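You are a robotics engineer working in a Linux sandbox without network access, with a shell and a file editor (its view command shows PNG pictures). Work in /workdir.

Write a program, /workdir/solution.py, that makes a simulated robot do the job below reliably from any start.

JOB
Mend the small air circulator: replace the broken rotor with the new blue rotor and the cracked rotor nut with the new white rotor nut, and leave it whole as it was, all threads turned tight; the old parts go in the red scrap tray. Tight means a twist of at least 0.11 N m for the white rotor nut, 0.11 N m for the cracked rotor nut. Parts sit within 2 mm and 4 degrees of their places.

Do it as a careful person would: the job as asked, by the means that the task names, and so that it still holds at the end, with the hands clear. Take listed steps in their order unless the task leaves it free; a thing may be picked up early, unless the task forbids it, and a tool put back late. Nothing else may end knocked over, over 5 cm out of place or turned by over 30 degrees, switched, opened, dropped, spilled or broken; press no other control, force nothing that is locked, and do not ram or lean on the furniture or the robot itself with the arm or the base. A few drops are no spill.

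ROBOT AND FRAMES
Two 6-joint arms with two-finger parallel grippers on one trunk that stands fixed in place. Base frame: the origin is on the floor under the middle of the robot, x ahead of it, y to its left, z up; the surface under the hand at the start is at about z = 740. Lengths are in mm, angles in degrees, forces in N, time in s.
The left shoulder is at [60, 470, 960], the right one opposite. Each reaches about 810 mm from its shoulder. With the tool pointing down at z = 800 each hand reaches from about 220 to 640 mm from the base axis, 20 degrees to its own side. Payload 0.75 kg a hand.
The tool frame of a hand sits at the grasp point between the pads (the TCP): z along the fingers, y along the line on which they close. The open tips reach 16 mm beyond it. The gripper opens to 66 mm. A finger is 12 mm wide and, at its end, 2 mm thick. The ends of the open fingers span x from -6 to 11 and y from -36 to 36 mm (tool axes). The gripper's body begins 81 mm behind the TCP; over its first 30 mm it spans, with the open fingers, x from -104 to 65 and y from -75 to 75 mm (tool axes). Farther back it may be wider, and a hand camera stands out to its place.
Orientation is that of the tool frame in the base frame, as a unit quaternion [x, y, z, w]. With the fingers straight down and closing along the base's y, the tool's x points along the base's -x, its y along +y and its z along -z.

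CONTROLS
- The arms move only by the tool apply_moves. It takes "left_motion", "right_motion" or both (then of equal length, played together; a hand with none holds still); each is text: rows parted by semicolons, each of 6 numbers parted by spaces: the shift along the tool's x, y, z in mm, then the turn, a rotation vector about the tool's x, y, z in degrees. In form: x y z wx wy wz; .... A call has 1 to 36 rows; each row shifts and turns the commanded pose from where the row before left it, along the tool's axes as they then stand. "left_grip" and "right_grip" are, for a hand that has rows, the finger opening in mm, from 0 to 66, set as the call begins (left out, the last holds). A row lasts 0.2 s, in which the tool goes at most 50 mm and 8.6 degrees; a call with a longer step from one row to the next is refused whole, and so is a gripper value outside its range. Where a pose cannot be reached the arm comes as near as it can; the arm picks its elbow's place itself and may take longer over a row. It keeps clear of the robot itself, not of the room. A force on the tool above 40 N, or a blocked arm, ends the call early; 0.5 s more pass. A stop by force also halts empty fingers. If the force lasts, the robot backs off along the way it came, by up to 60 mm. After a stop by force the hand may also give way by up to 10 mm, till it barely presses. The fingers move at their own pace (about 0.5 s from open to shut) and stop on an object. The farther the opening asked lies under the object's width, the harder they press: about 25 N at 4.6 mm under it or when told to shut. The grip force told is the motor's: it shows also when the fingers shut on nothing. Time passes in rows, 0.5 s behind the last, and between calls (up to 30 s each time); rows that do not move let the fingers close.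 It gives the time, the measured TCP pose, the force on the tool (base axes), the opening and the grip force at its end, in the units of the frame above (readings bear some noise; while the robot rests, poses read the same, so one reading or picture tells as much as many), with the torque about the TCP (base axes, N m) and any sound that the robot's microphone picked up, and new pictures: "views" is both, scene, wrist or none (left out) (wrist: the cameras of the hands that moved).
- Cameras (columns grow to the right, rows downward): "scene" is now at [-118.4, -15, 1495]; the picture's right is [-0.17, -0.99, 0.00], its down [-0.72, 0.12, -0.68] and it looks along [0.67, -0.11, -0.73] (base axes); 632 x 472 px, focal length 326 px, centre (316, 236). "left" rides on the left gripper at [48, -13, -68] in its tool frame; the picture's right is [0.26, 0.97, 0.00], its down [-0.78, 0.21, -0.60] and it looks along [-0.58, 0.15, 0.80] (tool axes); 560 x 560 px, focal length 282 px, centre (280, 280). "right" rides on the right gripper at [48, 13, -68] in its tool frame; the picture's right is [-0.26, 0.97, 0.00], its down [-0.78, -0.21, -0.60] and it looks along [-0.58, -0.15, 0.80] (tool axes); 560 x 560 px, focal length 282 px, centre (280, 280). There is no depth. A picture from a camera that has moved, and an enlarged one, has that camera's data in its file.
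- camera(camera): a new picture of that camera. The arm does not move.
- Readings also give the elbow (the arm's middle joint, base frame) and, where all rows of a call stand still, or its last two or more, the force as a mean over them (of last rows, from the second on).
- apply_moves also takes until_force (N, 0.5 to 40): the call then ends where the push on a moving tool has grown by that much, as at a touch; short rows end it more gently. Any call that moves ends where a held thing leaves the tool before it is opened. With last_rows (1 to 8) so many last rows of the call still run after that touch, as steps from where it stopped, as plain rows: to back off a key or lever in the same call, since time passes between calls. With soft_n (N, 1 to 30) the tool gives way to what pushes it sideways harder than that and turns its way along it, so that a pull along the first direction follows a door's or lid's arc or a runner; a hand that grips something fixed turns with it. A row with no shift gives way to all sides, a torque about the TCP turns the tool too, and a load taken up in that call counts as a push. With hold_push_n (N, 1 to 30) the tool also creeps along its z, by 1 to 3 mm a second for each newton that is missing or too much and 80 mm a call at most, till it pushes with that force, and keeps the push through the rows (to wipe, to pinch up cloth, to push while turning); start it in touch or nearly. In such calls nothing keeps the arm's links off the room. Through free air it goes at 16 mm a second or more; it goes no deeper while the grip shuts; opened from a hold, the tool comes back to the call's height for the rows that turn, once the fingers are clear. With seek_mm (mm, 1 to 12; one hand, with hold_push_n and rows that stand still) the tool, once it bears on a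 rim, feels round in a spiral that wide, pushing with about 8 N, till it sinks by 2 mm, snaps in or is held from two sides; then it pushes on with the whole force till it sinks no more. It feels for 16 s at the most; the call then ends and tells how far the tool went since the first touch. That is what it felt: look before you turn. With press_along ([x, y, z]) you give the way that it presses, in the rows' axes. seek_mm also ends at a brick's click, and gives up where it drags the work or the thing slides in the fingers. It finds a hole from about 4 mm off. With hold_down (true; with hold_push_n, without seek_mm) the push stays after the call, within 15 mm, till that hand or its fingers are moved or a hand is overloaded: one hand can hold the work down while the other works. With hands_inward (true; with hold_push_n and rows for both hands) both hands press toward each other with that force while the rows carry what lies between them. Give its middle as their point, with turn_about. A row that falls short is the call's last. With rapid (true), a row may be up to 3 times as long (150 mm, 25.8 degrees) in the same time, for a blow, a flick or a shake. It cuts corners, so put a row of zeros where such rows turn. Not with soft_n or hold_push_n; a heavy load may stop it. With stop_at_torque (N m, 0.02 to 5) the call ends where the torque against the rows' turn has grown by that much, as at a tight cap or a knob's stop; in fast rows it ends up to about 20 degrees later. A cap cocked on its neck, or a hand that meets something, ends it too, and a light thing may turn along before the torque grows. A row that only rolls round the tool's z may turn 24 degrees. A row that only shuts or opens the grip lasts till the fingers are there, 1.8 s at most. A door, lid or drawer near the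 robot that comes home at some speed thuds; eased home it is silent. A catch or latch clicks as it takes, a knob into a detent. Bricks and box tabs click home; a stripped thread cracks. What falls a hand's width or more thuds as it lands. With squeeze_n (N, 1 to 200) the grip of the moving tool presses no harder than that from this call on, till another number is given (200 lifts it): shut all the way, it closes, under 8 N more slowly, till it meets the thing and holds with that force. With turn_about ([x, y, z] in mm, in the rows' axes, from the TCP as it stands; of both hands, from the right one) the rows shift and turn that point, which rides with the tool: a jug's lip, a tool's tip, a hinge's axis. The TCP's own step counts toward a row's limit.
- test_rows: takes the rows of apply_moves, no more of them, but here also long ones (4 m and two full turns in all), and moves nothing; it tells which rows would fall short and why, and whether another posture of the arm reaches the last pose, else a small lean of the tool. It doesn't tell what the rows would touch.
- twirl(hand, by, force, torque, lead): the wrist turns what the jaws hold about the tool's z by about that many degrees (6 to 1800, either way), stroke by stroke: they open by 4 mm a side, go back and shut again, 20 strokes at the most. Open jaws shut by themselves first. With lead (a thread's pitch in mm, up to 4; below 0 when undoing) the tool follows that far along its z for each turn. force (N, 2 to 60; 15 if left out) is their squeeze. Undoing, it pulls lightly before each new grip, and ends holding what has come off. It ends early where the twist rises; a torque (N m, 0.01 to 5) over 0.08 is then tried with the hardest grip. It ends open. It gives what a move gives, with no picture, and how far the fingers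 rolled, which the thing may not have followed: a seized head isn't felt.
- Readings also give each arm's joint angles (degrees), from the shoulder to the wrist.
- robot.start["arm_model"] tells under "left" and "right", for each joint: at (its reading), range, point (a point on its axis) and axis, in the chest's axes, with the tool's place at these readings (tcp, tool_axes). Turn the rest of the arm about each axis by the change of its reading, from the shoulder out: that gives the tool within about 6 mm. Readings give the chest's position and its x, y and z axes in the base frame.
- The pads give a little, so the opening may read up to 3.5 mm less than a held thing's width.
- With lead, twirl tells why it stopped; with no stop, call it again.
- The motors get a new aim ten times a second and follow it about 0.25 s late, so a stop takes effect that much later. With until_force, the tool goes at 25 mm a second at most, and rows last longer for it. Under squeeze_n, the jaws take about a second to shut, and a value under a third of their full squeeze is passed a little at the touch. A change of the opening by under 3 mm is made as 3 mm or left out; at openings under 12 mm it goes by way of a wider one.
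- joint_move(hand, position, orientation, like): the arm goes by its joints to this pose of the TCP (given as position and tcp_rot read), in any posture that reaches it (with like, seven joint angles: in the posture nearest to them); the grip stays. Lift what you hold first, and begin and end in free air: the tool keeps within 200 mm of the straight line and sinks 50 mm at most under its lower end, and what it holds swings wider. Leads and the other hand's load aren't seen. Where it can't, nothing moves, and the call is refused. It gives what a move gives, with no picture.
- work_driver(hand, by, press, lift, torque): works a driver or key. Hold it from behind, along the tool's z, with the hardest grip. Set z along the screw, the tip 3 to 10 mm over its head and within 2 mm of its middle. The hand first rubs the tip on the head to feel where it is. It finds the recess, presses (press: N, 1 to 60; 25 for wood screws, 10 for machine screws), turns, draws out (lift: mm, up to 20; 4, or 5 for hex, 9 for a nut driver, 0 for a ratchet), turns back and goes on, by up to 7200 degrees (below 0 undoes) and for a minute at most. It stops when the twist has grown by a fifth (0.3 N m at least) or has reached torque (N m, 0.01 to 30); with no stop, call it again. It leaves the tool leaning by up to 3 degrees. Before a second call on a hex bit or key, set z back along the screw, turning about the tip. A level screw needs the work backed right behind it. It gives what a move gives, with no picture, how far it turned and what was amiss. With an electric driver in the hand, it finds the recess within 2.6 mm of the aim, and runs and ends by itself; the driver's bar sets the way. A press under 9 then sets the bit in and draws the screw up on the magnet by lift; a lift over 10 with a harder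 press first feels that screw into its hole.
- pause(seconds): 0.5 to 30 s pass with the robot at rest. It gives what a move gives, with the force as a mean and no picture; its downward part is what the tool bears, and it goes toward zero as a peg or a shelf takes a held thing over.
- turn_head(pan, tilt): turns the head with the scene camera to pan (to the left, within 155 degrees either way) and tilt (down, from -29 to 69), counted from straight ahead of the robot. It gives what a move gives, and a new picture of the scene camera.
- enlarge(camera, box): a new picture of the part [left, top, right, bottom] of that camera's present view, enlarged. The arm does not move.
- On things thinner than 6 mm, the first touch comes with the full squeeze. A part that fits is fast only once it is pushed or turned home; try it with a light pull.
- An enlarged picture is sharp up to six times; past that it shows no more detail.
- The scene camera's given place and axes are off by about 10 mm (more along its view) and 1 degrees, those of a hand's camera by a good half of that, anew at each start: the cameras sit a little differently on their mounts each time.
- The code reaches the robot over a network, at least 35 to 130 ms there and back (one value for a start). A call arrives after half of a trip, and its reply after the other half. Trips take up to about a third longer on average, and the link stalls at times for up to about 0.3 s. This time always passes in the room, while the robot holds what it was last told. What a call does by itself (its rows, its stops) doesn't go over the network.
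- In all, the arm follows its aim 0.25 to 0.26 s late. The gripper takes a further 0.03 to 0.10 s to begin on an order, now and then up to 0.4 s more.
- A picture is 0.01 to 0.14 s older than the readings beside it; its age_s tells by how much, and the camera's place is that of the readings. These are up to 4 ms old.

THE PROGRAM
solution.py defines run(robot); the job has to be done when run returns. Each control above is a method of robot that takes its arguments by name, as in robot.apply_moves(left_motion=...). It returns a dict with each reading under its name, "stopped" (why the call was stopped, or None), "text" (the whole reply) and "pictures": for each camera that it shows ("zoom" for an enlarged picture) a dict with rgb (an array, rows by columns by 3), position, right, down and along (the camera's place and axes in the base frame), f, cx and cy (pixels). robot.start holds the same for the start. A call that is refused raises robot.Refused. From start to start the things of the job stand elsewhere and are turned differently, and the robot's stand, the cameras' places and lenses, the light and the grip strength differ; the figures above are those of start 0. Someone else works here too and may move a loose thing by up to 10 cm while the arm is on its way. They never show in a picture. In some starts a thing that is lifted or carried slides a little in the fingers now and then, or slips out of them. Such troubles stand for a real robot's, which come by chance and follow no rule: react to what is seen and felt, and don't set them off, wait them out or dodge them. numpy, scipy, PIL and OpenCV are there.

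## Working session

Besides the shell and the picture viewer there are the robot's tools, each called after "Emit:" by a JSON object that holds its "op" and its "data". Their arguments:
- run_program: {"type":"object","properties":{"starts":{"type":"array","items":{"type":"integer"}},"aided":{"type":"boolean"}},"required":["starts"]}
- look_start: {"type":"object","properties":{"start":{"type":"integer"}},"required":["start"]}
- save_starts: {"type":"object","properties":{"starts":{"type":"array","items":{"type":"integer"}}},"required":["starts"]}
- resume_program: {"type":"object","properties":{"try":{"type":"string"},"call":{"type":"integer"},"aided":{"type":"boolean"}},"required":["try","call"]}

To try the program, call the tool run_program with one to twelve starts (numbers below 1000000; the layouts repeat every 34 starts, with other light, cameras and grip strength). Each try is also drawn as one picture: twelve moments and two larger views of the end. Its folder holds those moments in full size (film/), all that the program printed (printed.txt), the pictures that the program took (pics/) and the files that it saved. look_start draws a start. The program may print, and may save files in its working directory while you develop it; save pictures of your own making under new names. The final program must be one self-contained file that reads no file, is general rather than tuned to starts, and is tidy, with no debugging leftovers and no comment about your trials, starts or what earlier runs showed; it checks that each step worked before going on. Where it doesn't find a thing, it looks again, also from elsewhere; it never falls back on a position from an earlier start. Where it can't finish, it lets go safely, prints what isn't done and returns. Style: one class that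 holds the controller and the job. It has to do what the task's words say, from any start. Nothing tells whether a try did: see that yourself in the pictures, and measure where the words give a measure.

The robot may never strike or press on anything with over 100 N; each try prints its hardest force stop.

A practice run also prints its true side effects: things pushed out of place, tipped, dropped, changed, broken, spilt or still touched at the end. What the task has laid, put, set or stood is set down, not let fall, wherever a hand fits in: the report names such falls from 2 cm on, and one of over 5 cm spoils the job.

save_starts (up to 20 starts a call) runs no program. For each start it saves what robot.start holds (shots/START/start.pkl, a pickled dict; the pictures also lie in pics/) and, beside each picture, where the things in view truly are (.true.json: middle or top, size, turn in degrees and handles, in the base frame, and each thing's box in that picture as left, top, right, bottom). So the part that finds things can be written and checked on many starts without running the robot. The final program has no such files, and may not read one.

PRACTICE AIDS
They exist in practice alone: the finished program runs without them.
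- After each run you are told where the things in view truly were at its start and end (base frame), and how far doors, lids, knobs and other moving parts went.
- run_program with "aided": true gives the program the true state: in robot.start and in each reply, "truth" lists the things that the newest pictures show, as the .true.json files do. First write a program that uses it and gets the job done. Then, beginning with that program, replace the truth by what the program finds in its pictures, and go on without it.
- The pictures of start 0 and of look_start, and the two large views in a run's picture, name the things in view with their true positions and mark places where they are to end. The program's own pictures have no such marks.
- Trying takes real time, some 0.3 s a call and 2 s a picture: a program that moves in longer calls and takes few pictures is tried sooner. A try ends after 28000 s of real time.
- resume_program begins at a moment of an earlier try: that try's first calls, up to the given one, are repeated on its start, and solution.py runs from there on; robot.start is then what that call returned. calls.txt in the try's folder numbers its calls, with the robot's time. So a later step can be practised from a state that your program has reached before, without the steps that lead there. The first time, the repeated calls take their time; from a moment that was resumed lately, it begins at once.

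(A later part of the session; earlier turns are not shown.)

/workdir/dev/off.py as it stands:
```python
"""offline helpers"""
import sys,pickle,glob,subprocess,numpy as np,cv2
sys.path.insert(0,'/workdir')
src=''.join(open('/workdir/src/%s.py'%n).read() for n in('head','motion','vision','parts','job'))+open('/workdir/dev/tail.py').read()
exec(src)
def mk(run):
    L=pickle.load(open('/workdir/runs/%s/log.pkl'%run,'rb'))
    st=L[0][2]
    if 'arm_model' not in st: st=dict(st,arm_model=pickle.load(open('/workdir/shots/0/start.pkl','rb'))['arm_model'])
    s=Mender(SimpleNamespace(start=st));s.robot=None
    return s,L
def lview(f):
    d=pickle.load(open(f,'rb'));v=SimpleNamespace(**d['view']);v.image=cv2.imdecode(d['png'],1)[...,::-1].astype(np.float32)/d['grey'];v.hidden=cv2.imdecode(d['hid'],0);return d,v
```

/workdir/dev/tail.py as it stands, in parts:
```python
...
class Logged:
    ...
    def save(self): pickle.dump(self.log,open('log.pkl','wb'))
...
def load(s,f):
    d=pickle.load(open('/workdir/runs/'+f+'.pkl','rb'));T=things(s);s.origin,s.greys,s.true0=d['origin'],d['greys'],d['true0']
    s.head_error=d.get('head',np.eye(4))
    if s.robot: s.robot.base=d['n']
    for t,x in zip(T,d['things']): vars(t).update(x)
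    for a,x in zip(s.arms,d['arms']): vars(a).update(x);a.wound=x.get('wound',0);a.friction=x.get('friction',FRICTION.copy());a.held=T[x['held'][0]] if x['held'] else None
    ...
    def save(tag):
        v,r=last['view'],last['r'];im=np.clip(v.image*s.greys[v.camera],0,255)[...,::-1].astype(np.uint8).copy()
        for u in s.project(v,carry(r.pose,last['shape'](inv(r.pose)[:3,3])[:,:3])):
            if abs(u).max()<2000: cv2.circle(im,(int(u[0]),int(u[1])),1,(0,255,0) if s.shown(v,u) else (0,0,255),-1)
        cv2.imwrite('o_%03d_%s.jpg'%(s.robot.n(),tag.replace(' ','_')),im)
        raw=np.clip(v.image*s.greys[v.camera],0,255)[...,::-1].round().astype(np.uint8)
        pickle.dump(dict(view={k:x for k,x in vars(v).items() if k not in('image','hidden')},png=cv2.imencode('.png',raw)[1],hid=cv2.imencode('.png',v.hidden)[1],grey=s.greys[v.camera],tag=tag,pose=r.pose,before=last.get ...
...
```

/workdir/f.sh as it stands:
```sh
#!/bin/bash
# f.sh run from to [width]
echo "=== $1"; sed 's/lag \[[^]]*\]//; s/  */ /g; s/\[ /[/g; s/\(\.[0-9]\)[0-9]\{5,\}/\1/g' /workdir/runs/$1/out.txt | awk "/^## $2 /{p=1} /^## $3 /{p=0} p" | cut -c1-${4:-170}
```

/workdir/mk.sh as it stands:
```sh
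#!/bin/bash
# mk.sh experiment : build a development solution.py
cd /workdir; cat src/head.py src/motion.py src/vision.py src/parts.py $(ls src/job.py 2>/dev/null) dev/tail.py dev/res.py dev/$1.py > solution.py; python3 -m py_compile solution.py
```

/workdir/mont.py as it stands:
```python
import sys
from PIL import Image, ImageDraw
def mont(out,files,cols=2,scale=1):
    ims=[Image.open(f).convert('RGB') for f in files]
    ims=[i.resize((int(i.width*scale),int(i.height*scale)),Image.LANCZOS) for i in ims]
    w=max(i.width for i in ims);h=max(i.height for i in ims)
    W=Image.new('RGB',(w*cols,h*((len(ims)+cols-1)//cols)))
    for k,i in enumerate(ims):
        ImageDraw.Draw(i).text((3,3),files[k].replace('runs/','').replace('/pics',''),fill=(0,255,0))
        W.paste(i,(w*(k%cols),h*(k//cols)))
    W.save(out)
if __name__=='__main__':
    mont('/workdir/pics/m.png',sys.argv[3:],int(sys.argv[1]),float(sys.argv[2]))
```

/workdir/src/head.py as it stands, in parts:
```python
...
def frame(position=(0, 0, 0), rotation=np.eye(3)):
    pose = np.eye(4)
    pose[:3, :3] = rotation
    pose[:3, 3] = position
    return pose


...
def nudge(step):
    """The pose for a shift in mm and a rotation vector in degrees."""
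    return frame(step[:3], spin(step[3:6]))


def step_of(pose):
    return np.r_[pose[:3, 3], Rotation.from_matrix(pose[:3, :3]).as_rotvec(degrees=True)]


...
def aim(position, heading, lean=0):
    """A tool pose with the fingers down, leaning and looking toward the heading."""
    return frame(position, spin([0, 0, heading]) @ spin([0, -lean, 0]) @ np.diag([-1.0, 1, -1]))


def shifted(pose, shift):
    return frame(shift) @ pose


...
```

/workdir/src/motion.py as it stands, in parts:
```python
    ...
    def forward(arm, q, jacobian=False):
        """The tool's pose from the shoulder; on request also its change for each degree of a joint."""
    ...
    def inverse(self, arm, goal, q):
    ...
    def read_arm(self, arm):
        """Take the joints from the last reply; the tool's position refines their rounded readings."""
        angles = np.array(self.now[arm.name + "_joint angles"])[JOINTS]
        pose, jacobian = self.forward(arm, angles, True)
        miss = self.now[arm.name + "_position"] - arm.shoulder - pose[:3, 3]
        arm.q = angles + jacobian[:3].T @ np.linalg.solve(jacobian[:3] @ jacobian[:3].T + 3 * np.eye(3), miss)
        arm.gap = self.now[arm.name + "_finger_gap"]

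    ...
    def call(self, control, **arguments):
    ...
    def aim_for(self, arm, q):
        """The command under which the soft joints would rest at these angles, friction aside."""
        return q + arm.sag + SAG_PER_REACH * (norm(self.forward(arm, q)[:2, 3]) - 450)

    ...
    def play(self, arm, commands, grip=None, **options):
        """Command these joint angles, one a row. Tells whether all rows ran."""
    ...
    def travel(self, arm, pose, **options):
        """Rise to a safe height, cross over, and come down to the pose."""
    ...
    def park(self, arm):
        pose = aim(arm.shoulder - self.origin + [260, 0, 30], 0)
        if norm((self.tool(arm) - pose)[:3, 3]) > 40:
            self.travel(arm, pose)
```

View /workdir/pics/m.png

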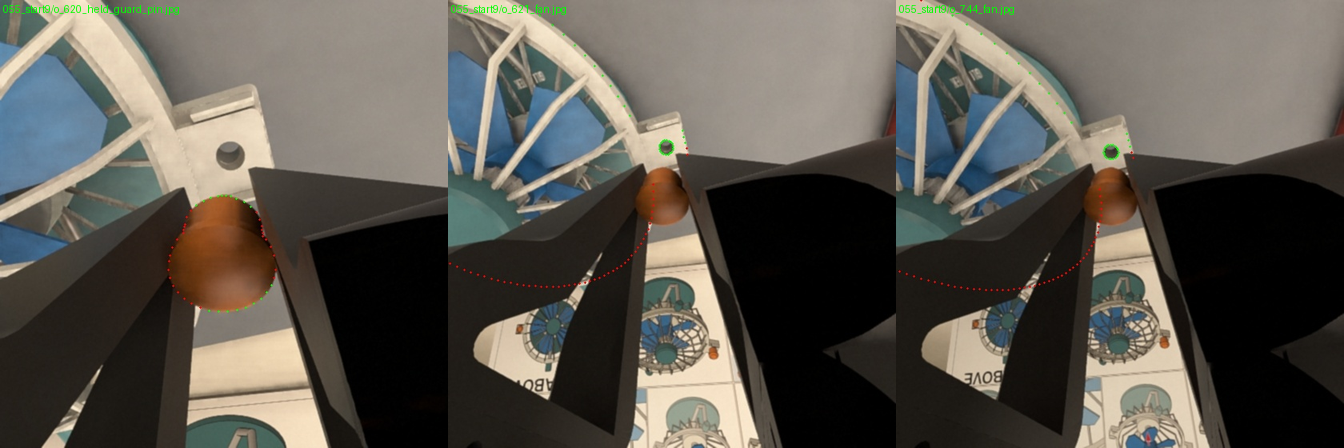

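```bash
cd /workdir && ./f.sh 055_start31 10 11 200 | grep -v creep | head -48; ./f.sh 055_start0 11 12 200 | grep -v creep | head -44;  python3 mont.py 3 0.8 runs/055_start31/o_813*jpg runs/055_start9/o_881*jpg runs/055_start7/o_1011*jpg
```

```text
=== 055_start31
## 10 fitting the guard
 596 loc fan h109 s0.86 o0 [3.4 -9.9 0.2] y54.1 t0.0 T [3, -10, 0] y54 t0
 596 loc fan h109 s0.86 o0 [3.4 -9.9 0.2] y54.1 t0.1 T [3, -10, 0] y54 t0
 596 approach right guard hd 0 lean 5 roll 0
 600 loc guard h38 s1.00 o0 [-21.3 -420.5 -9.3] y0.0 t0.1 T [-22, -421, -9] y0 t0
 shut 604 pt [-19.2 -421.8 29.9] F [1.6 0.3 0.1] Mz -0.02 gap 40.6
 609 hold guard h68 s0.72 o0 d [-0.2 0. -0.1] [-0.3 -0.2 0.1] [3.6 -8.6 114.5] y54.4 t0.2 T [3, -9, 114] y54 t0
 settle [1.4 0.8 0.8] 4 [1.6 1.8 -0.1] [-0.3 0.2 0. ] fr [30 55 55 10 40 25]
 623 lower [3.6 -9.2 105.4] to 99.7/3: 104.0/-2.6 103.0/-1.2 100.7/-1.3 100.7/-1.4 100.6/-0.3 100.6/0.1 100.6/1.0 100.6/1.2 100.5/3.8 [7.9 -5.3]
 627 lower [7.9 -5.3 100.5] to 94.5/3: 101.2/-1.2 101.3/1.0 101.2/3.6 101.4/5.7 [14.1 -1.3]
 634 lower [14.2 -0.8 99.8] to 92.0/4: 100.4/-1.9 100.3/0.7 100.2/2.2 99.8/3.6 99.5/4.9 99.4/5.9 [22.1 5.7]
 settle [20.3 16.9 -2.1] 8 [1.5 1.2 -0.9] [1.5 1.2 -0.1] fr [27 55 55 10 23 25]
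 650 lower [6.2 -8.7 103.4] to 99.7/3: 103.5/-0.6 102.7/-0.1 102.4/2.3 102.4/2.0 101.4/2.7 101.4/4.4 100.0/5.7 [4.3 -10.1]
 651 lower [4.3 -10.1 100. ] to 94.5/3: 99.6/5.4 [5.3 -9.4]
 655 lower [4.9 -8.8 100.1] to 92.0/4: 99.9/1.4 99.7/0.5 99.0/8.9 [5.2 -9.1]
 settle [0.2 0.7 -5.1] 5 [-0.3 -0.9 -2.7] [0.5 0.3 0.6] fr [33 55 55 10 39 25]
 665 lower [5. -9.9 105.2] to 99.7/3: 102.8/0.4 102.0/-1.8 101.9/-0.2 99.6/-0.3 [5. -9.7]
 666 lower [5. -9.7 99.6] to 94.5/3: 99.0/7.7 [5. -9.5]
 670 lower [4.8 -9. 99. ] to 92.0/4: 99.0/-0.4 99.0/-0.1 98.8/8.7 [5. -8.9]
 settle [2.5 1.3 -3. ] 8 [-1.1 -0.4 0. ] [1.3 0.6 1.9] fr [28 55 55 10 22 25]
 684 lower [4.2 -10. 105.5] to 99.7/3: 105.7/-1.7 107.1/-1.2 104.2/-0.3 101.7/-1.2 100.1/1.3 [0.7 -13.3]
 689 lower [0.7 -13.3 100.1] to 94.5/3: 98.8/-0.9 98.8/-2.1 98.9/0.7 98.8/0.2 98.7/7.5 [3.1 -11.2]
 694 lower [2.6 -11.4 96.8] to 92.0/4: 96.9/1.0 96.9/3.0 96.9/1.0 96.9/7.4 [3.2 -11.7]
 settle [1. -3.2 0.2] 2 [-0.5 0.7 0.1] [0.2 0.4 0. ] fr [27 55 55 10 22 25]
 704 lower [4.4 -7.7 104.9] to 99.7/3: 104.4/-1.3 106.3/-1.0 104.1/0.7 104.1/0.9 102.9/0.9 101.1/1.5 99.8/1.3 [3.3 -7.7]
 710 lower [3.3 -7.7 99.8] to 94.5/3: 100.6/-1.7 100.1/1.2 100.2/0.6 98.6/4.8 98.6/3.1 98.5/5.4 [9.6 -2.6]
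 717 lower [11.1 -1.7 98.4] to 92.0/4: 99.6/-0.5 99.8/-0.3 99.8/0.2 99.0/5.2 99.0/4.5 98.3/4.3 [14.4 0.1]
 settle [13.2 10.4 -2.9] 8 [-0.7 -0.3 -0.7] [1.8 1.3 4. ] fr [28 55 55 10 39 25]
 730 lower [4.1 -8.9 107.3] to 99.7/3: 106.3/0.1 103.5/-0.6 102.3/-1.1 97.9/0.7 [-1.4 -12.8]
 733 lower [-1.4 -12.8 97.9] to 94.5/3: 96.6/0.8 96.7/-0.1 96.2/9.6 [-0.8 -12.3]
 736 lower [-0.8 -12.1 96.2] to 92.0/4: 96.2/1.7 96.2/9.4 [-0.5 -11.9]
 settle [-3.1 -2.2 -5.9] 8 [-1.5 -0.5 -1.6] [-0.4 -0.1 -1.4] fr [26 55 55 10 31 25]
 749 lower [2.1 -10.5 103.3] to 99.7/3: 103.6/-0.9 103.1/0.6 100.3/1.4 100.2/-0.9 [2.6 -11.3]
 755 lower [2.6 -11.3 100.2] to 94.5/3: 100.3/-0.7 101.5/-0.6 99.7/3.2 99.7/0.2 99.2/1.7 99.2/2.5 [7.5 -8.1]
 760 lower [9.1 -7.6 98.3] to 92.0/4: 98.3/0.2 98.3/-0.6 98.6/3.4 98.4/7.2 [12. -4.7]
 SETBACK 761 []
While fitting the guard: the guard doesn't go into its place.
 764 hold guard h67 s0.74 o2 d [-1.1 -1.7 1.3] [-0.6 0.8 -1.3] [3.8 -9.2 118.2] y53.2 t2.2 T [3, -10, 114] y53 t2
 settle [1.7 -0.1 10. ] 8 [-0.1 -0.6 -0.1] [-0.6 -0.7 -0.6] fr [31 55 55 10 10 25]
 778 lower [3.2 -10.2 104. ] to 99.7/3: 103.7/-1.2 103.2/0.5 102.7/0.6 100.7/-0.2 98.0/-0.4 [3.3 -9.9]
 782 lower [3.3 -9.9 98. ] to 94.5/3: 96.8/0.7 96.1/1.0 96.1/1.1 94.4/-0.2 [4.2 -9.6]
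 786 lower [4.5 -9.9 93.9] to 92.0/4: 93.8/-0.2 93.8/-0.3 93.7/6.8 [5. -9.7]
 793 loc fan h103 s0.97 o1 [5. -9.7 -0.4] y54.1 t0.2 T [4, -9, 0] y54 t0
 793 loc fan h102 s0.96 o1 [5. -9.8 -0.4] y54.1 t0.2 T [4, -9, 0] y54 t0
== dump s11 call 793 t 1040.5
=== 055_start0
## 11 fitting the second guard pin
 593 approach right guard pin hd 10 lean 0 roll 0
 597 loc guard pin h39 s1.00 o0 [-130. -184.3 1.4] y9.4 t0.0 T [-130, -185, 1] y9 t0
 604 lower [-129.4 -183.2 22.8] to 13.8/4: 20.5/2.0 17.5/2.8 16.9/15.1 [-128.1 -183.1]
 shut 605 pt [-127.3 -184.6 16.8] F [-4.7 -3.3 14.2] Mz 0.03 gap 15.0
 611 hold guard pin h30 s1.00 o0 d [-0. -0.9 0. ] [-1.3 0.1 2.6] [1.8 97.2 116.7] y-0.2 t1.4 T [0, 97, 116] y0 t1
 612 loc fan h44 s0.90 o1 [-0.4 2.6 0.6] y-0.2 t0.1 T [-1, 1, 0] y0 t0
 settle [-0.2 1.5 4.1] 7 [-1.7 0.2 0.2] [-0. 0.2 -0.1] fr [37 55 55 10 20 25]
 624 lower [0.6 95.2 108.1] to 103.0/3: 107.6/1.4 106.7/1.6 105.0/2.2 103.1/2.3 [3. 94.9]
 625 lower [3. 94.9 103.1] to 95.0/3: 103.2/5.4 [4.1 95.8]
 settle [2.3 2. -5.2] 7 [-0.5 -0.1 0.1] [0.1 -0.1 0.7] fr [40 55 55 10 22 25]
 639 lower [1.1 94. 109.1] to 103.0/3: 109.1/0.6 109.1/1.3 107.8/1.0 104.3/-0.2 104.2/0.9 102.9/0.9 [3.1 95.5]
 641 lower [3.1 95.5 102.9] to 95.0/3: 102.7/0.3 102.5/6.6 [5.2 97.2]
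 settle [6.2 2.5 -2.9] 7 [-1.2 -1.3 0.1] [0.2 0.2 -0.2] fr [26 55 55 10 14 25]
 655 lower [-0.7 95.2 106.8] to 103.0/3: 106.9/0.7 106.9/0.5 106.8/1.8 104.8/2.1 104.1/2.0 102.5/1.9 [2. 97.3]
 660 lower [2. 97.3 102.5] to 95.0/3: 102.6/0.8 102.6/0.8 102.7/2.7 102.7/3.5 102.7/5.4 [6.4 100.5]
 settle [6.4 6.1 -2.1] 3 [0.6 -0.9 -0. ] [-0.1 0. 0.7] fr [22 55 55 10 20 25]
 669 lower [1.4 95.7 108.4] to 103.0/3: 108.3/0.0 108.1/0.6 107.7/1.5 106.1/1.3 102.2/2.1 [2. 95.]
 671 lower [2. 95. 102.2] to 95.0/3: 101.1/2.2 101.1/4.6 [1.9 95.6]
 settle [2.8 2.9 -1.4] 2 [1. 0.4 1.3] [-0.1 -0.5 -0.6] fr [27 55 55 10 27 25]
 679 lower [-0.6 93.2 107.3] to 103.0/3: 107.3/-0.1 105.7/-0.7 105.1/0.0 103.9/1.4 102.5/1.5 [-1.3 93. ]
 685 lower [-1.3 93. 102.5] to 95.0/3: 102.2/0.5 102.4/0.5 99.8/1.0 98.9/1.9 98.9/3.9 98.9/5.4 [1.7 95.4]
 settle [1.8 -0.9 -3.2] 3 [-0.7 0.7 0.1] [0.4 0.1 0.1] fr [26 55 55 10 18 25]
 695 lower [0.5 96.7 107.1] to 103.0/3: 106.8/0.3 106.9/1.0 105.8/0.9 105.5/1.8 104.1/2.2 102.8/2.1 [2.4 98.1]
 700 lower [2.4 98.1 102.8] to 95.0/3: 102.7/-0.6 102.9/0.6 103.0/1.1 102.5/3.9 102.3/7.2 [5. 100.6]
 settle [4.4 7.4 0.5] 6 [-1.3 -1.1 -0.1] [-0.2 -0.1 0. ] fr [24 55 55 10 33 25]
 713 lower [2.2 94.7 108.6] to 103.0/3: 108.6/0.3 108.4/1.7 107.3/1.7 105.9/1.8 104.7/1.7 103.1/2.3 [1.8 94.7]
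 717 lower [1.8 94.7 103.1] to 95.0/3: 102.7/0.8 102.8/1.5 102.4/1.6 102.3/4.7 [6. 97.6]
 SETBACK 718 []
While fitting the second guard pin: the guard pin doesn't go into its place.
 723 hold guard pin h29 s0.97 o0 d [0.2 0.6 -0. ] [0.3 -0.3 -0.6] [1.7 95.5 123.8] y-0.1 t0.1 T [1, 95, 124] y0 t1
 724 loc fan h51 s0.96 o0 [-0.7 3.1 -0.2] y-0.5 t0.0 T [-1, 1, 0] y-1 t0
 settle [0.1 -0. 3.7] 1 [0.3 -0. 0.4] fr [24 55 55 10 25 25]
 730 lower [1. 95.4 107.8] to 102.4/3: 107.7/0.9 107.2/1.8 104.1/0.4 102.7/2.0 [2.2 96.5]
 735 lower [2.2 96.5 102.7] to 94.4/3: 102.1/4.5 102.2/3.6 101.6/4.5 99.3/6.6 99.3/6.1 [3.3 96.6]
 settle [5.2 1.9 -2.3] 4 [-0.6 -0.1 -2. ] [-0.3 -0.2 -1.2] fr [25 55 55 10 30 25]
 746 lower [-0.7 95.6 106.2] to 102.4/3: 107.0/1.2 106.8/2.5 105.1/2.4 104.9/1.3 103.7/1.4 101.2/0.7 [1.9 97.1]
 751 lower [1.9 97.1 101.2] to 94.4/3: 101.1/1.8 101.2/2.8 101.0/2.0 100.8/3.4 100.8/4.7 [3.2 97.3]
 settle [3.2 1. -1.3] 1 [0.6 0.4 1.5] fr [29 55 55 10 29 25]
 760 lower [1.3 97. 107.6] to 102.4/3: 107.6/0.8 107.1/-0.3 106.3/1.8 103.8/1.0 103.5/1.9 103.5/1.4 101.8/1.5 [1.4 97. ]
 766 lower [1.4 97. 101.8] to 94.4/3: 101.5/0.5 101.2/1.1 100.8/3.0 100.8/2.4 99.0/4.6 99.0/4.8 [2.9 97. ]
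 settle [3.2 3. -1.6] 5 [-2.1 -0.8 -0.4] [-0.1 -0. 0.2] fr [30 55 55 10 17 25]
 778 lower [0.1 94.1 107.3] to 102.4/3: 107.4/0.2 107.3/1.4 107.4/0.6 106.6/1.9 104.1/1.8 102.6/2.8 [2.9 96.2]
```

View /workdir/pics/m.png

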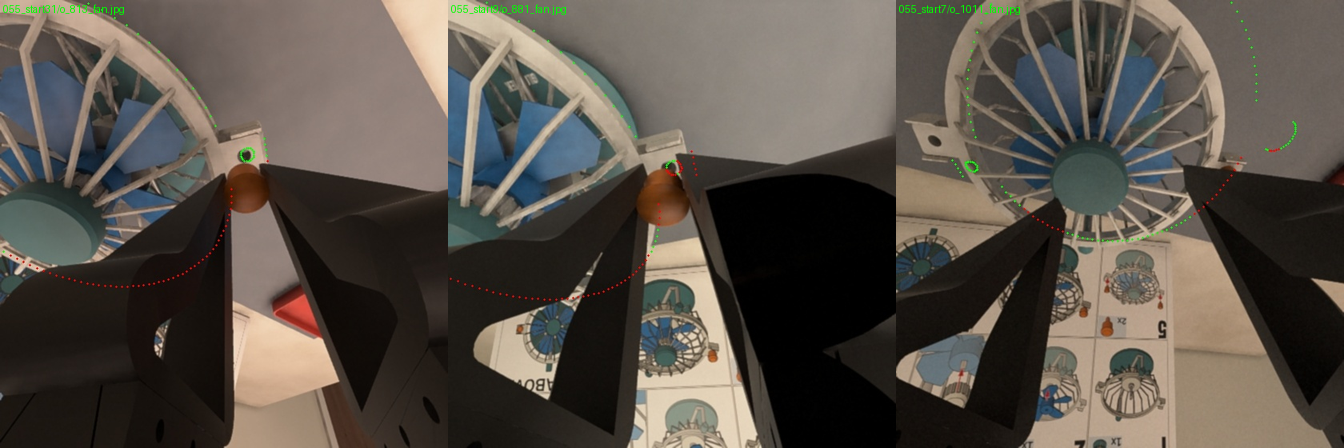

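```bash
cd /workdir && cat > dev/wr.py <<'EOF'
exec(open('/workdir/dev/off.py').read())
np.set_printoptions(precision=2,suppress=True,linewidth=200)
R=[]
for ri,d in enumerate(sorted(glob.glob('/workdir/runs/%s_*'%sys.argv[1]))):
    run=d.split('/')[-1];s,L=mk(run);arm=s.right;cmd=None;c=None
    for i,(n,k,r,_) in enumerate(L):
        if 'right_position' not in r: continue
        q0=arm.q;s.now=r;s.read_arm(arm);c0=c
        if n=='joint_move' and k['hand']=='right': cmd=frame(np.array(k['position'])-arm.shoulder,Rotation.from_quat(k['orientation']).as_matrix());c=s.inverse(arm,cmd,arm.q)
        if 'right_motion' in k and cmd is not None:
            rows=k['right_motion'].split(';')
            for row in rows: cmd=cmd@nudge(np.array(row.split(),float))
            if r['stopped']: cmd=None;c=None;continue
            c=s.inverse(arm,cmd,arm.q)
            if c is not None and c0 is not None: R.append(np.r_[int(run.split('start')[1]),i,len(rows),arm.gap,r['right_wrist_force'][2],'right_grip' in k,q0,arm.q,c0,c,arm.q[1]+0])
np.save('/workdir/dev/wr.npy',np.array(R))
EOF
python3 dev/wr.py 055; cat > /tmp/a.py <<'EOF'
import numpy as np
np.set_printoptions(precision=2,suppress=True,linewidth=200)
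R=np.load('/workdir/dev/wr.npy');q0,q1,c0,c1=(R[:,6+6*k:12+6*k] for k in range(4))
for j in (4,0,1,2):
  print('joint',j)
  for st in (0,4,7,8,9,17,31):
    m=(R[:,0]==st)&(R[:,2]==1)&(R[:,4]<3)&(R[:,5]==0)&(abs(q1-q0).max(1)<3)
    d=(q1-q0)[m,j];lag=(c1-q1)[m,j]
    P=lambda x:np.percentile(x,[10,50,90]) if len(x) else ''
    print(st,m.sum(),'moved+',(d>.12).sum(),P(lag[d>.12]),'moved-',(d<-.12).sum(),P(lag[d<-.12]),'still',np.percentile(lag[abs(d)<.06],[1,10,50,90,99]))
m=(R[:,0]==0)&(R[:,1]>=613)&(R[:,1]<=660)
for r,a,b,c,d in zip(R[m],q0[m],q1[m],c0[m],c1[m]): print(int(r[1]),'F%.1f'%r[4],'dc',(d-c)[[0,1,2,4]],'dq',(b-a)[[0,1,2,4]],'lag',(d-b)[[0,1,2,4]])
EOF
python3 /tmp/a.py
```

```text
joint 4
0 371 moved+ 79 [-0.34 -0.07  0.25] moved- 134 [-0.27  0.07  0.3 ] still [-0.44 -0.33 -0.08  0.14  0.54]
4 229 moved+ 59 [-0.38 -0.14  0.12] moved- 72 [-0.27 -0.01  0.32] still [-0.54 -0.31 -0.02  0.26  0.43]
7 436 moved+ 134 [-0.49 -0.14  0.26] moved- 173 [-0.3   0.1   0.46] still [-0.61 -0.3   0.04  0.4   0.62]
8 256 moved+ 60 [-0.45 -0.14  0.16] moved- 94 [-0.26  0.08  0.29] still [-0.53 -0.36 -0.01  0.28  0.49]
9 344 moved+ 79 [-0.39 -0.07  0.23] moved- 112 [-0.3   0.03  0.25] still [-0.52 -0.23  0.05  0.25  0.41]
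17 292 moved+ 78 [-0.47 -0.04  0.37] moved- 106 [-0.31  0.06  0.39] still [-0.48 -0.35  0.01  0.22  0.57]
31 384 moved+ 105 [-0.47 -0.15  0.26] moved- 149 [-0.22  0.06  0.43] still [-0.55 -0.35 -0.08  0.22  0.5 ]
joint 0
0 371 moved+ 22 [0.12 0.22 0.37] moved- 18 [-0.32 -0.25 -0.11] still [-0.38 -0.11 -0.01  0.11  0.36]
4 229 moved+ 13 [-0.11  0.23  0.39] moved- 20 [-0.41 -0.3  -0.14] still [-0.54 -0.22 -0.01  0.2   0.47]
7 436 moved+ 15 [0.16 0.23 0.3 ] moved- 17 [-0.29 -0.25 -0.16] still [-0.39 -0.12 -0.02  0.09  0.35]
8 256 moved+ 17 [0.18 0.3  0.4 ] moved- 11 [-0.26 -0.21  0.09] still [-0.43 -0.13  0.    0.27  0.52]
9 344 moved+ 19 [0.15 0.26 0.38] moved- 22 [-0.42 -0.32 -0.13] still [-0.52 -0.18 -0.02  0.12  0.42]
17 292 moved+ 24 [0.23 0.32 0.45] moved- 27 [-0.34 -0.22 -0.13] still [-0.47 -0.31  0.02  0.19  0.46]
31 384 moved+ 21 [0.13 0.26 0.36] moved- 18 [-0.3  -0.24 -0.14] still [-0.4  -0.23 -0.02  0.12  0.39]
joint 1
0 371 moved+ 91 [-0.56 -0.32 -0.11] moved- 29 [-2.14 -1.83 -1.23] still [-2.24 -1.72 -0.98 -0.27 -0.07]
4 229 moved+ 43 [-0.77 -0.41 -0.07] moved- 9 [-2.11 -1.93 -1.38] still [-2.51 -1.96 -1.24 -0.55 -0.29]
7 436 moved+ 72 [-1.19 -0.49 -0.26] moved- 48 [-2.38 -2.2  -1.39] still [-2.61 -2.2  -0.96 -0.44 -0.18]
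8 256 moved+ 61 [-0.83 -0.52 -0.15] moved- 12 [-2.2  -1.97 -1.39] still [-2.52 -1.7  -1.14 -0.44 -0.18]
9 344 moved+ 59 [-0.73 -0.37  0.02] moved- 21 [-2.31 -2.08 -1.79] still [-2.41 -1.69 -0.96 -0.5  -0.22]
17 292 moved+ 48 [-0.91 -0.57 -0.29] moved- 19 [-2.17 -1.93 -1.52] still [-2.26 -1.67 -1.32 -0.62 -0.3 ]
31 384 moved+ 81 [-0.96 -0.54 -0.21] moved- 33 [-2.44 -2.14 -1.62] still [-2.69 -2.12 -1.2  -0.5  -0.24]
joint 2
0 371 moved+ 15 [-0.88 -0.66 -0.41] moved- 8 [-0.93 -0.72 -0.44] still [-1.09 -0.86 -0.52 -0.36 -0.28]
4 229 moved+ 16 [-0.73 -0.56 -0.33] moved- 20 [-0.66 -0.4  -0.07] still [-0.97 -0.76 -0.52 -0.24 -0.16]
7 436 moved+ 80 [-1.14 -0.74 -0.31] moved- 78 [-1.12 -0.56  0.07] still [-1.44 -1.12 -0.7  -0.33  0.3 ]
8 256 moved+ 16 [-0.76 -0.58 -0.3 ] moved- 13 [-0.86 -0.63 -0.3 ] still [-1.05 -0.85 -0.56 -0.31 -0.23]
9 344 moved+ 13 [-0.97 -0.55 -0.27] moved- 9 [-0.66 -0.5  -0.09] still [-0.92 -0.78 -0.54 -0.27 -0.07]
17 292 moved+ 44 [-0.91 -0.61 -0.18] moved- 24 [-0.8  -0.44 -0.11] still [-1.1  -0.86 -0.43 -0.2   0.01]
31 384 moved+ 61 [-1.19 -0.67 -0.31] moved- 73 [-0.88 -0.52 -0.12] still [-1.19 -0.97 -0.57 -0.24  0.01]
613 F-0.6 dc [-0.22  0.78 -1.36  0.71] dq [-0.22  0.84 -0.62  0.81] lag [-0.36 -0.34 -1.17  0.16]
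614 F1.6 dc [-0.03  0.45  0.41 -0.19] dq [-0.04  0.37  0.02 -0.07] lag [-0.35 -0.26 -0.78  0.03]
615 F-0.9 dc [-0.06 -0.6  -0.    0.  ] dq [-0.04  0.04 -0.02  0.27] lag [-0.37 -0.9  -0.76 -0.24]
616 F-0.8 dc [-0.03  0.   -0.   -0.26] dq [-0.05  0.02 -0.02 -0.43] lag [-0.35 -0.92 -0.74 -0.07]
617 F0.0 dc [ 0.38 -0.    0.    0.54] dq [0.   0.01 0.03 0.02] lag [ 0.02 -0.93 -0.76  0.46]
618 F0.4 dc [ 0.    0.   -0.    0.14] dq [-0.01 -0.    0.01  0.01] lag [ 0.03 -0.92 -0.77  0.59]
619 F-0.7 dc [ 0.    0.   -0.    0.13] dq [ 0.04 -0.02  0.    0.51] lag [-0.01 -0.9  -0.77  0.21]
620 F-0.7 dc [-0.47 -0.    0.   -0.66] dq [-0.15 -0.01  0.03 -0.37] lag [-0.33 -0.9  -0.8  -0.08]
621 F1.4 dc [0.37 0.81 0.   0.19] dq [-0.05  0.05  0.01 -0.22] lag [ 0.08 -0.14 -0.81  0.32]
622 F1.6 dc [-0.    0.17  0.08 -0.22] dq [-0.02  0.1  -0.01 -0.11] lag [ 0.1  -0.07 -0.72  0.21]
623 F2.2 dc [-0.    0.19  0.06 -0.  ] dq [ 0.02  0.15  0.07 -0.3 ] lag [ 0.08 -0.03 -0.73  0.51]
624 F2.3 dc [-0.    0.17  0.01 -0.42] dq [ 0.    0.21 -0.01 -0.11] lag [ 0.08 -0.07 -0.71  0.21]
625 F5.4 dc [ 0.   -0.02 -0.15 -0.41] dq [ 0.    0.09 -0.18 -0.17] lag [ 0.09 -0.18 -0.68 -0.03]
626 F-1.9 dc [ 0.   -1.76 -0.    0.  ] dq [ 0.04  0.05 -0.03  0.15] lag [ 0.05 -1.99 -0.66 -0.18]
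627 F-1.4 dc [-0.    0.03 -0.    1.52] dq [-0.02 -0.02  0.01  1.12] lag [ 0.06 -1.94 -0.67  0.22]
628 F-2.5 dc [-0.   -0.18  0.   -0.42] dq [ 0.   -0.01  0.02  0.12] lag [ 0.06 -2.12 -0.69 -0.32]
629 F-1.6 dc [-0.   -0.19  0.   -0.17] dq [ 0.   -0.22 -0.03 -0.42] lag [ 0.06 -2.09 -0.66 -0.07]
630 F-1.3 dc [ 0.   -0.1   0.    0.52] dq [ 0.02 -0.36  0.02  0.6 ] lag [ 0.05 -1.82 -0.67 -0.15]
631 F-1.3 dc [-0.    0.52  0.   -0.42] dq [ 0.    0.02 -0.02 -0.23] lag [ 0.04 -1.32 -0.65 -0.33]
632 F-0.4 dc [-0.41  0.   -0.   -0.1 ] dq [ 0.   -0.   -0.02 -0.01] lag [-0.37 -1.32 -0.63 -0.41]
633 F-1.4 dc [-0.07  0.   -0.   -0.08] dq [-0.03 -0.02 -0.1   0.01] lag [-0.4  -1.3  -0.53 -0.5 ]
634 F0.6 dc [ 0.4   0.76 -0.    0.27] dq [-0.01 -0.02  0.03 -0.27] lag [ 0.01 -0.52 -0.56  0.03]
635 F1.3 dc [-0.    0.14  0.1  -0.27] dq [ 0.   -0.    0.01 -0.19] lag [ 0.01 -0.38 -0.46 -0.05]
636 F1.0 dc [-0.    0.15  0.1  -0.2 ] dq [-0.01  0.06  0.15 -0.39] lag [ 0.02 -0.28 -0.51  0.15]
637 F-0.2 dc [-0.    0.11  0.04 -0.39] dq [-0.01  0.42 -0.06 -0.06] lag [ 0.02 -0.58 -0.41 -0.18]
638 F0.9 dc [ 0.    0.21 -0.08 -0.  ] dq [-0.    0.02 -0.02 -0.12] lag [ 0.02 -0.39 -0.48 -0.06]
639 F0.9 dc [-0.    0.1   0.06 -0.18] dq [ 0.    0.1   0.07 -0.09] lag [ 0.02 -0.39 -0.49 -0.15]
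640 F0.3 dc [ 0.01 -0.15 -0.22 -0.41] dq [ 0.    0.19 -0.3   0.1 ] lag [ 0.02 -0.73 -0.4  -0.67]
641 F6.6 dc [-0.    0.33  0.09  0.1 ] dq [ 0.    0.04 -0.03 -0.45] lag [ 0.02 -0.44 -0.28 -0.12]
642 F-1.3 dc [ 0.   -2.02 -0.09  0.01] dq [ 0.02 -0.29  0.01  0.  ] lag [-0.01 -2.18 -0.38 -0.11]
643 F-1.9 dc [ 0.61  0.01 -0.    1.88] dq [ 0.44 -0.24 -0.01  1.61] lag [ 0.16 -1.93 -0.37  0.16]
644 F-1.0 dc [-0.81  0.6   0.    0.12] dq [-0.34 -0.06  0.21  0.29] lag [-0.31 -1.27 -0.59 -0.02]
645 F-0.9 dc [ 0.64  0.   -0.28 -0.79] dq [ 0.17  0.01  0.02 -0.49] lag [ 0.16 -1.28 -0.89 -0.32]
646 F0.3 dc [-0.58  0.    0.    0.46] dq [-0.07  0.   -0.01 -0.01] lag [-0.36 -1.28 -0.88  0.15]
647 F0.4 dc [ 0.27 -0.    0.    0.1 ] dq [-0.04 -0.   -0.01 -0.11] lag [-0.05 -1.28 -0.86  0.36]
648 F-2.0 dc [ 0.    0.   -0.    0.19] dq [-0.01 -0.   -0.    0.7 ] lag [-0.04 -1.27 -0.86 -0.15]
649 F-0.7 dc [ 0.25 -0.    0.   -0.64] dq [ 0.05  0.02 -0.01 -0.51] lag [ 0.17 -1.29 -0.85 -0.28]
650 F0.7 dc [-0.26  0.73  0.   -0.  ] dq [-0.01 -0.04  0.04 -0.44] lag [-0.09 -0.52 -0.89  0.17]
651 F0.5 dc [-0.    0.13  0.11 -0.33] dq [ 0.01  0.02 -0.03  0.17] lag [-0.1  -0.41 -0.75 -0.34]
652 F1.8 dc [-0.    0.18  0.1   0.16] dq [ 0.   -0.02  0.05 -0.54] lag [-0.1  -0.21 -0.7   0.36]
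653 F2.1 dc [-0.    0.13  0.1  -0.53] dq [-0.02  0.22 -0.   -0.11] lag [-0.09 -0.29 -0.6  -0.07]
654 F2.0 dc [ 0.   0.2 -0.  -0. ] dq [ 0.02  0.06  0.04 -0.24] lag [-0.11 -0.16 -0.64  0.18]
655 F1.9 dc [-0.    0.06  0.06 -0.35] dq [-0.01  0.18 -0.01  0.  ] lag [-0.1  -0.27 -0.57 -0.18]
656 F0.8 dc [ 0.01 -0.3  -0.37 -0.23] dq [ 0.   -0.01 -0.   -0.4 ] lag [-0.09 -0.56 -0.94 -0.  ]
657 F0.8 dc [-0.    0.16  0.11 -0.4 ] dq [-0.02  0.01 -0.02 -0.32] lag [-0.07 -0.42 -0.81 -0.08]
658 F2.7 dc [-0.    0.17  0.1  -0.32] dq [ 0.01 -0.02  0.02 -0.37] lag [-0.08 -0.23 -0.73 -0.03]
659 F3.5 dc [-0.    0.15  0.11 -0.36] dq [ 0.03  0.01 -0.02 -0.02] lag [-0.12 -0.09 -0.6  -0.37]
660 F5.4 dc [-0.    0.17  0.11 -0.01] dq [-0.    0.01 -0.02 -0.22] lag [-0.12  0.07 -0.48 -0.16]
```

```bash
cd /workdir && cat > /tmp/a.py <<'EOF'
import numpy as np
np.set_printoptions(precision=2,suppress=True,linewidth=200)
R=np.load('/workdir/dev/wr.npy');q0,q1,c0,c1=(R[:,6+6*k:12+6*k] for k in range(4))
dc=c1-c0;dq=q1-q0;l0=c0-q0
free=(abs(R[:,4])<3)&(R[:,2]==1)
def rep(n,m):
    print(n,m.sum(),'|dq4| pct',np.percentile(abs(dq[m,4]),[50,75,90,97]),'corr with lag before',np.corrcoef(dq[m,4],l0[m,4])[0,1].round(2),'slope',np.polyfit(l0[m,4],dq[m,4],1).round(2))
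z=abs(dc)<.01
rep('none, no grip',free&z.all(1)&(R[:,5]==0))
rep('none, grip',free&z.all(1)&(R[:,5]==1))
rep('only waist',free&z[:,1:].all(1)&~z[:,0])
rep('shoulder small',free&z[:,4]&(abs(dc[:,1])>.01)&(abs(dc[:,1])<.3))
rep('shoulder large',free&z[:,4]&(abs(dc[:,1])>.3))
m=free&z[:,4]&(abs(dc[:,1])>.5)
for sg in(1,-1):
    k=m&(dc[:,1]*sg>0);print(sg,k.sum(),np.percentile(dq[k,4],[10,50,90]),np.percentile((c1-q1)[k,4],[10,50,90]))
m=free&z.all(1)&(R[:,5]==0)
print(np.c_[l0[m,4],dq[m,4]][:40].T)
EOF
python3 /tmp/a.py; cat dev/w4.py | head -50
```

```text
none, no grip 6 |dq4| pct [0.02 0.08 0.11 0.12] corr with lag before -0.17 slope [-0.08  0.04]
none, grip 511 |dq4| pct [0.1  0.23 0.4  0.62] corr with lag before 0.5 slope [0.54 0.01]
only waist 56 |dq4| pct [0.09 0.15 0.22 0.34] corr with lag before 0.32 slope [ 0.26 -0.  ]
shoulder small 131 |dq4| pct [0.15 0.27 0.36 0.59] corr with lag before 0.21 slope [ 0.29 -0.07]
shoulder large 174 |dq4| pct [0.11 0.26 0.36 0.5 ] corr with lag before 0.47 slope [ 0.63 -0.  ]
1 77 [-0.3  -0.06  0.22] [-0.21  0.03  0.27]
-1 69 [-0.19  0.05  0.31] [-0.31 -0.06  0.13]
[[-0.    0.09 -0.02 -0.02 -0.09  0.24]
 [-0.02  0.12  0.02  0.    0.1   0.  ]]
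def main(s):
    a=s.right;s.park(s.left);s.origin=np.array([450.,-150,749]);rng=np.random.default_rng(1)
    s.travel(a,aim([-20,-20,200],35));q0=a.q.copy();base=s.aim_for(a,q0)
    A=np.array([.6,1,1,.6,.8,.6])
    pats={'step':[0],'side':[-1,-1,-.5,0],'slow':[-1,-1,-.8,-.6,-.4,-.25,-.1,0],'deg4':[1,-.75,.5,-.25,0],'deg8':[1,-.9,.8,-.7,.55,-.4,.25,-.12,0],
          'deg8x2':[1,1,-.85,-.85,.7,.7,-.55,-.55,.4,.4,-.25,-.25,.1,0]}
    np.set_printoptions(precision=2,suppress=True)
    for use in ([1,0,0,1,1,0],[1,1,1,1,1,1]):
      for n,p in pats.items():
        E=[];X=[]
        for k in range(9):
            g=base+rng.uniform(-1,1,6)*[.2,.2,.2,.2,.4,.2]*use
            s.play(a,s.spaced(a,[g+A*use*x for x in p]));E.append(g-s.aim_for(a,a.q))
            X.append(s.levers(a,16*UP)@E[-1])
        E=np.array(E[1:]);X=np.array(X[1:])@spin([0,0,35])
        print(use[1],'%-6s'%n,'mean',E.mean(0),'sd',E.std(0),'rtz',X.std(0))
```

```bash
cd /workdir && cat > dev/w5.py <<'EOF'
def main(s):
    a=s.right;s.park(s.left);s.origin=np.array([450.,-150,749]);rng=np.random.default_rng(1)
    s.travel(a,aim([-20,-20,200],35));q0=a.q.copy();base=s.aim_for(a,q0)
    np.set_printoptions(precision=2,suppress=True,linewidth=200)
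    e=np.eye(6)
    for mode in ('pause','rows'):
      for k,d in enumerate([.8,0,.5,-.3,1.5,1.1,0,.3]):
        g=base+e[4]*d+e[1]*(k%2)*.6*(k>3)
        b=a.q[4];s.play(a,[g]);o=[g[4]-a.q[4]];z=[a.q[1]-q0[1]]
        for _ in range(6):
            if mode=='pause': s.call('pause',seconds=.5)
            else: s.play(a,[g])
            o.append(g[4]-a.q[4]);z.append(a.q[1]-q0[1])
        print(mode,'%.2f'%(g[4]-b),np.array(o),np.array(z))
EOF
./mk.sh w5
```

```text
(no output)
```

Emit:
{"op": "run_program", "data": {"starts": [0,9], "aided": true}}

```text
start 0: the program ran to its end; ended at 117 s after 116 calls; force stops 0; side effects: none; picture: runs/056_start0/film.png
truly, at the start (base frame, mm): blue rotor middle [520.0, -61.0, 763.0], turned -90.0 degrees; front guard middle [470.0, -235.0, 864.0], turned -90.0 degrees; white rotor nut middle [326.0, -233.0, 758.0], turned 18.0 degrees; guard pin middle [470.0, -143.0, 854.0], turned -90.0 degrees; guard pin middle [470.0, -327.0, 854.0], turned -90.0 degrees; broken rotor middle [463.0, -238.0, 835.0], turned -90.0 degrees; cracked rotor nut middle [470.0, -235.0, 858.0], turned -90.0 degrees; red scrap tray top [450.0, 119.0, 753.0], turned -90.0 degrees; small fan body middle [470.0, -235.0, 804.0], turned -90.0 degrees; red scrap tray middle [450.0, 119.0, 760.0], turned -90.0 degrees; fan parts board middle [450.0, -170.0, 750.0], turned -90.0 degrees
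truly, at the end (base frame, mm): blue rotor middle [520.0, -61.0, 763.0], turned -90.0 degrees; front guard middle [470.0, -235.0, 864.0], turned -90.0 degrees; white rotor nut middle [326.0, -233.0, 758.0], turned 18.0 degrees; guard pin middle [470.0, -143.0, 854.0], turned -90.0 degrees; guard pin middle [470.0, -327.0, 854.0], turned -90.0 degrees; broken rotor middle [463.0, -238.0, 835.0], turned -90.0 degrees; cracked rotor nut middle [470.0, -235.0, 858.0], turned -90.0 degrees; red scrap tray top [450.0, 119.0, 753.0], turned -90.0 degrees; small fan body middle [470.0, -235.0, 804.0], turned -90.0 degrees; fan parts board middle [450.0, -170.0, 750.0], turned -90.0 degrees; red scrap tray middle [450.0, 119.0, 760.0], turned -90.0 degrees; small air circulator leaflet middle [754.0, -249.0, 873.0], turned -91.0 degrees

start 9: the program ran to its end; ended at 108 s after 116 calls; force stops 0; side effects: none; picture: runs/056_start9/film.png
truly, at the start (base frame, mm): blue rotor middle [470.0, -11.0, 763.0], turned -90.0 degrees; front guard middle [420.0, -185.0, 864.0], turned -90.0 degrees; white rotor nut middle [427.0, -346.0, 758.0], turned 66.0 degrees; guard pin middle [420.0, -93.0, 854.0], turned -90.0 degrees; guard pin middle [420.0, -277.0, 854.0], turned -90.0 degrees; broken rotor middle [413.0, -188.0, 835.0], turned -90.0 degrees; red scrap tray top [400.0, 169.0, 753.0], turned -90.0 degrees; small fan body middle [420.0, -185.0, 804.0], turned -90.0 degrees; fan parts board middle [400.0, -120.0, 750.0], turned -90.0 degrees; red scrap tray middle [400.0, 169.0, 760.0], turned -90.0 degrees; small air circulator leaflet middle [708.0, -196.0, 873.0], turned -97.0 degrees
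truly, at the end (base frame, mm): blue rotor middle [470.0, -11.0, 763.0], turned -90.0 degrees; front guard middle [420.0, -185.0, 864.0], turned -90.0 degrees; white rotor nut middle [427.0, -346.0, 758.0], turned 66.0 degrees; guard pin middle [420.0, -93.0, 854.0], turned -90.0 degrees; guard pin middle [420.0, -277.0, 854.0], turned -90.0 degrees; broken rotor middle [413.0, -188.0, 835.0], turned -90.0 degrees; red scrap tray top [400.0, 169.0, 753.0], turned -90.0 degrees; small fan body middle [420.0, -185.0, 804.0], turned -90.0 degrees; fan parts board middle [400.0, -120.0, 750.0], turned -90.0 degrees; small air circulator leaflet middle [708.0, -196.0, 873.0], turned -97.0 degrees; red scrap tray middle [400.0, 169.0, 760.0], turned -90.0 degrees
```

```bash
cd /workdir && cat runs/056*/out.txt
```

```text
pause 0.80 [0.16 0.13 0.13 0.13 0.13 0.13 0.13] [0.03 0.02 0.02 0.02 0.02 0.02 0.02]
pause -0.67 [-0.18 -0.18 -0.18 -0.18 -0.18 -0.18 -0.18] [0. 0. 0. 0. 0. 0. 0.]
pause 0.32 [0.06 0.04 0.04 0.04 0.04 0.04 0.04] [0.02 0.01 0.01 0.01 0.01 0.01 0.01]
pause -0.76 [-0.28 -0.07 -0.07 -0.07 -0.07 -0.07 -0.07] [0.01 0.01 0.01 0.01 0.01 0.01 0.01]
pause 1.73 [0.23 0.23 0.23 0.23 0.23 0.23 0.23] [0.04 0.04 0.04 0.04 0.04 0.04 0.04]
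pause -0.17 [ 0.01 -0.09 -0.09 -0.09 -0.09 -0.09 -0.09] [0.03 0.03 0.03 0.03 0.03 0.03 0.03]
pause -1.19 [0.01 0.01 0.01 0.01 0.01 0.01 0.01] [0.04 0.04 0.04 0.04 0.04 0.04 0.04]
pause 0.31 [0.1  0.04 0.04 0.04 0.04 0.04 0.04] [0.01 0.03 0.03 0.03 0.03 0.03 0.03]
rows 0.54 [-0.09 -0.15 -0.15 -0.15 -0.15 -0.15 -0.15] [0.01 0.03 0.03 0.03 0.03 0.03 0.03]
rows -0.95 [-0.2 -0.2 -0.2 -0.2 -0.2 -0.2 -0.2] [0.01 0.01 0.01 0.01 0.01 0.01 0.01]
rows 0.30 [0.2 0.2 0.2 0.2 0.2 0.2 0.2] [0.01 0.01 0.01 0.01 0.01 0.01 0.01]
rows -0.60 [-0.2 -0.2 -0.2 -0.2 -0.2 -0.2 -0.2] [0. 0. 0. 0. 0. 0. 0.]
rows 1.60 [0.02 0.01 0.01 0.01 0.01 0.01 0.01] [0.01 0.   0.   0.   0.   0.   0.  ]
rows -0.39 [-0.08 -0.08 -0.08 -0.08 -0.08 -0.08 -0.08] [0.03 0.03 0.03 0.03 0.03 0.03 0.03]
rows -1.18 [-0.17 -0.07 -0.07 -0.07 -0.07 -0.07 -0.07] [0.03 0.02 0.02 0.02 0.02 0.02 0.02]
rows 0.23 [-0.06 -0.06 -0.06 -0.06 -0.06 -0.06 -0.06] [0.03 0.03 0.03 0.03 0.03 0.03 0.03]
real time 63 cpu 1
pause 0.80 [0.15 0.14 0.14 0.14 0.14 0.14 0.14] [0.01 0.   0.   0.   0.   0.   0.  ]
pause -0.66 [-0.26 -0.17 -0.17 -0.17 -0.17 -0.17 -0.17] [-0.01 -0.01 -0.01 -0.01 -0.01 -0.01 -0.01]
pause 0.33 [-0.07 -0.08 -0.08 -0.08 -0.08 -0.08 -0.08] [-0.01 -0.02 -0.02 -0.02 -0.02 -0.02 -0.02]
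pause -0.88 [0.03 0.02 0.02 0.02 0.02 0.02 0.02] [-0.   -0.01 -0.01 -0.01 -0.01 -0.01 -0.01]
pause 1.82 [-0.03 -0.22 -0.22 -0.22 -0.22 -0.22 -0.22] [0.02 0.03 0.03 0.03 0.03 0.03 0.03]
pause -0.62 [-0.09 -0.06 -0.06 -0.06 -0.06 -0.06 -0.06] [0.02 0.03 0.03 0.03 0.03 0.03 0.03]
pause -1.16 [-0.07 -0.05 -0.05 -0.05 -0.05 -0.05 -0.05] [0.08 0.09 0.09 0.09 0.09 0.09 0.09]
pause 0.25 [0.04 0.02 0.02 0.02 0.02 0.02 0.02] [0.16 0.15 0.15 0.15 0.15 0.15 0.15]
rows 0.52 [ 0.01 -0.06 -0.06 -0.06 -0.06 -0.06 -0.06] [0.14 0.16 0.16 0.16 0.16 0.16 0.16]
rows -0.86 [-0.47 -0.46 -0.46 -0.46 -0.46 -0.46 -0.46] [0.15 0.16 0.16 0.16 0.16 0.16 0.16]
rows 0.04 [0.23 0.24 0.24 0.24 0.24 0.24 0.24] [0.15 0.16 0.16 0.16 0.16 0.16 0.16]
rows -0.56 [-0.57 -0.57 -0.57 -0.57 -0.57 -0.57 -0.57] [0.15 0.15 0.15 0.15 0.15 0.15 0.15]
rows 1.23 [ 0.3  -0.05 -0.05 -0.05 -0.05 -0.05 -0.05] [0.14 0.16 0.16 0.16 0.16 0.16 0.16]
rows -0.45 [0.01 0.04 0.04 0.04 0.04 0.04 0.04] [0.17 0.18 0.18 0.18 0.18 0.18 0.18]
rows -1.06 [-0.33 -0.15 -0.15 -0.15 -0.15 -0.15 -0.15] [0.21 0.18 0.18 0.18 0.18 0.18 0.18]
rows 0.15 [0.13 0.13 0.13 0.13 0.13 0.13 0.13] [0.17 0.17 0.17 0.17 0.17 0.17 0.17]
real time 59 cpu 1
```

```bash
cd /workdir && cat > /tmp/b.py <<'EOF'
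exec(open('/workdir/dev/off.py').read())
np.set_printoptions(precision=2,suppress=True,linewidth=200)
for run in ('055_start0','055_start8','055_start31'):
    s,L=mk(run);arm=s.right;X=[];keys=set();ages=[];D=[]
    for i,(n,k,r,_) in enumerate(L):
        if 'right_position' in r: s.now=r;s.read_arm(arm);last=r
        if n in('camera','enlarge') and k['camera']=='right':
            keys|=set(r);p=list(r['pictures'].values())[0]
            T=shifted(s.forward(arm,arm.q),arm.shoulder)
            C=frame(p['position'],Rotation.from_matrix(np.transpose([p['right'],p['down'],p['along']])).as_matrix())
            X.append(inv(T)@C);ages.append(p.get('age_s'))
    M=X[0];S=np.array([step_of(x@inv(M)) for x in X]);S-=np.median(S,0)
    print(run,len(X),'sd',S.std(0),'max',abs(S).max(0),'p90',np.percentile(abs(S),90,axis=0))
print(keys,p,ages[:10])
EOF
python3 /tmp/b.py
```

```text
055_start0 73 sd [0.2  0.21 0.29 0.08 0.09 0.16] max [0.7  0.51 1.06 0.21 0.22 0.56] p90 [0.34 0.37 0.46 0.12 0.15 0.3 ]
055_start8 84 sd [0.22 0.22 0.29 0.05 0.07 0.13] max [1.   0.84 1.92 0.19 0.24 0.52] p90 [0.32 0.39 0.35 0.06 0.12 0.25]
055_start31 91 sd [0.35 0.21 0.4  0.09 0.13 0.12] max [2.08 0.74 2.16 0.4  0.75 0.56] p90 [0.38 0.34 0.58 0.15 0.17 0.22]
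{'taken', 'stopped', 'pictures', 'text', 'truth', '2.00 times; it has an f, cx and cy of its own'} {'position': array([ 471.3, -220.7,  965.9]), 'right': array([0.3 , 0.95, 0.03]), 'down': array([ 0.77, -0.26,  0.58]), 'along': array([ 0.56, -0.16, -0.81]), 'f': 563.0, 'cx': 236.0, 'cy': 444.0, 'age_s': 0.018} [0.021, 0.017, 0.031, 0.04, 0.041, 0.026, 0.027, 0.016, 0.036, 0.029]
```

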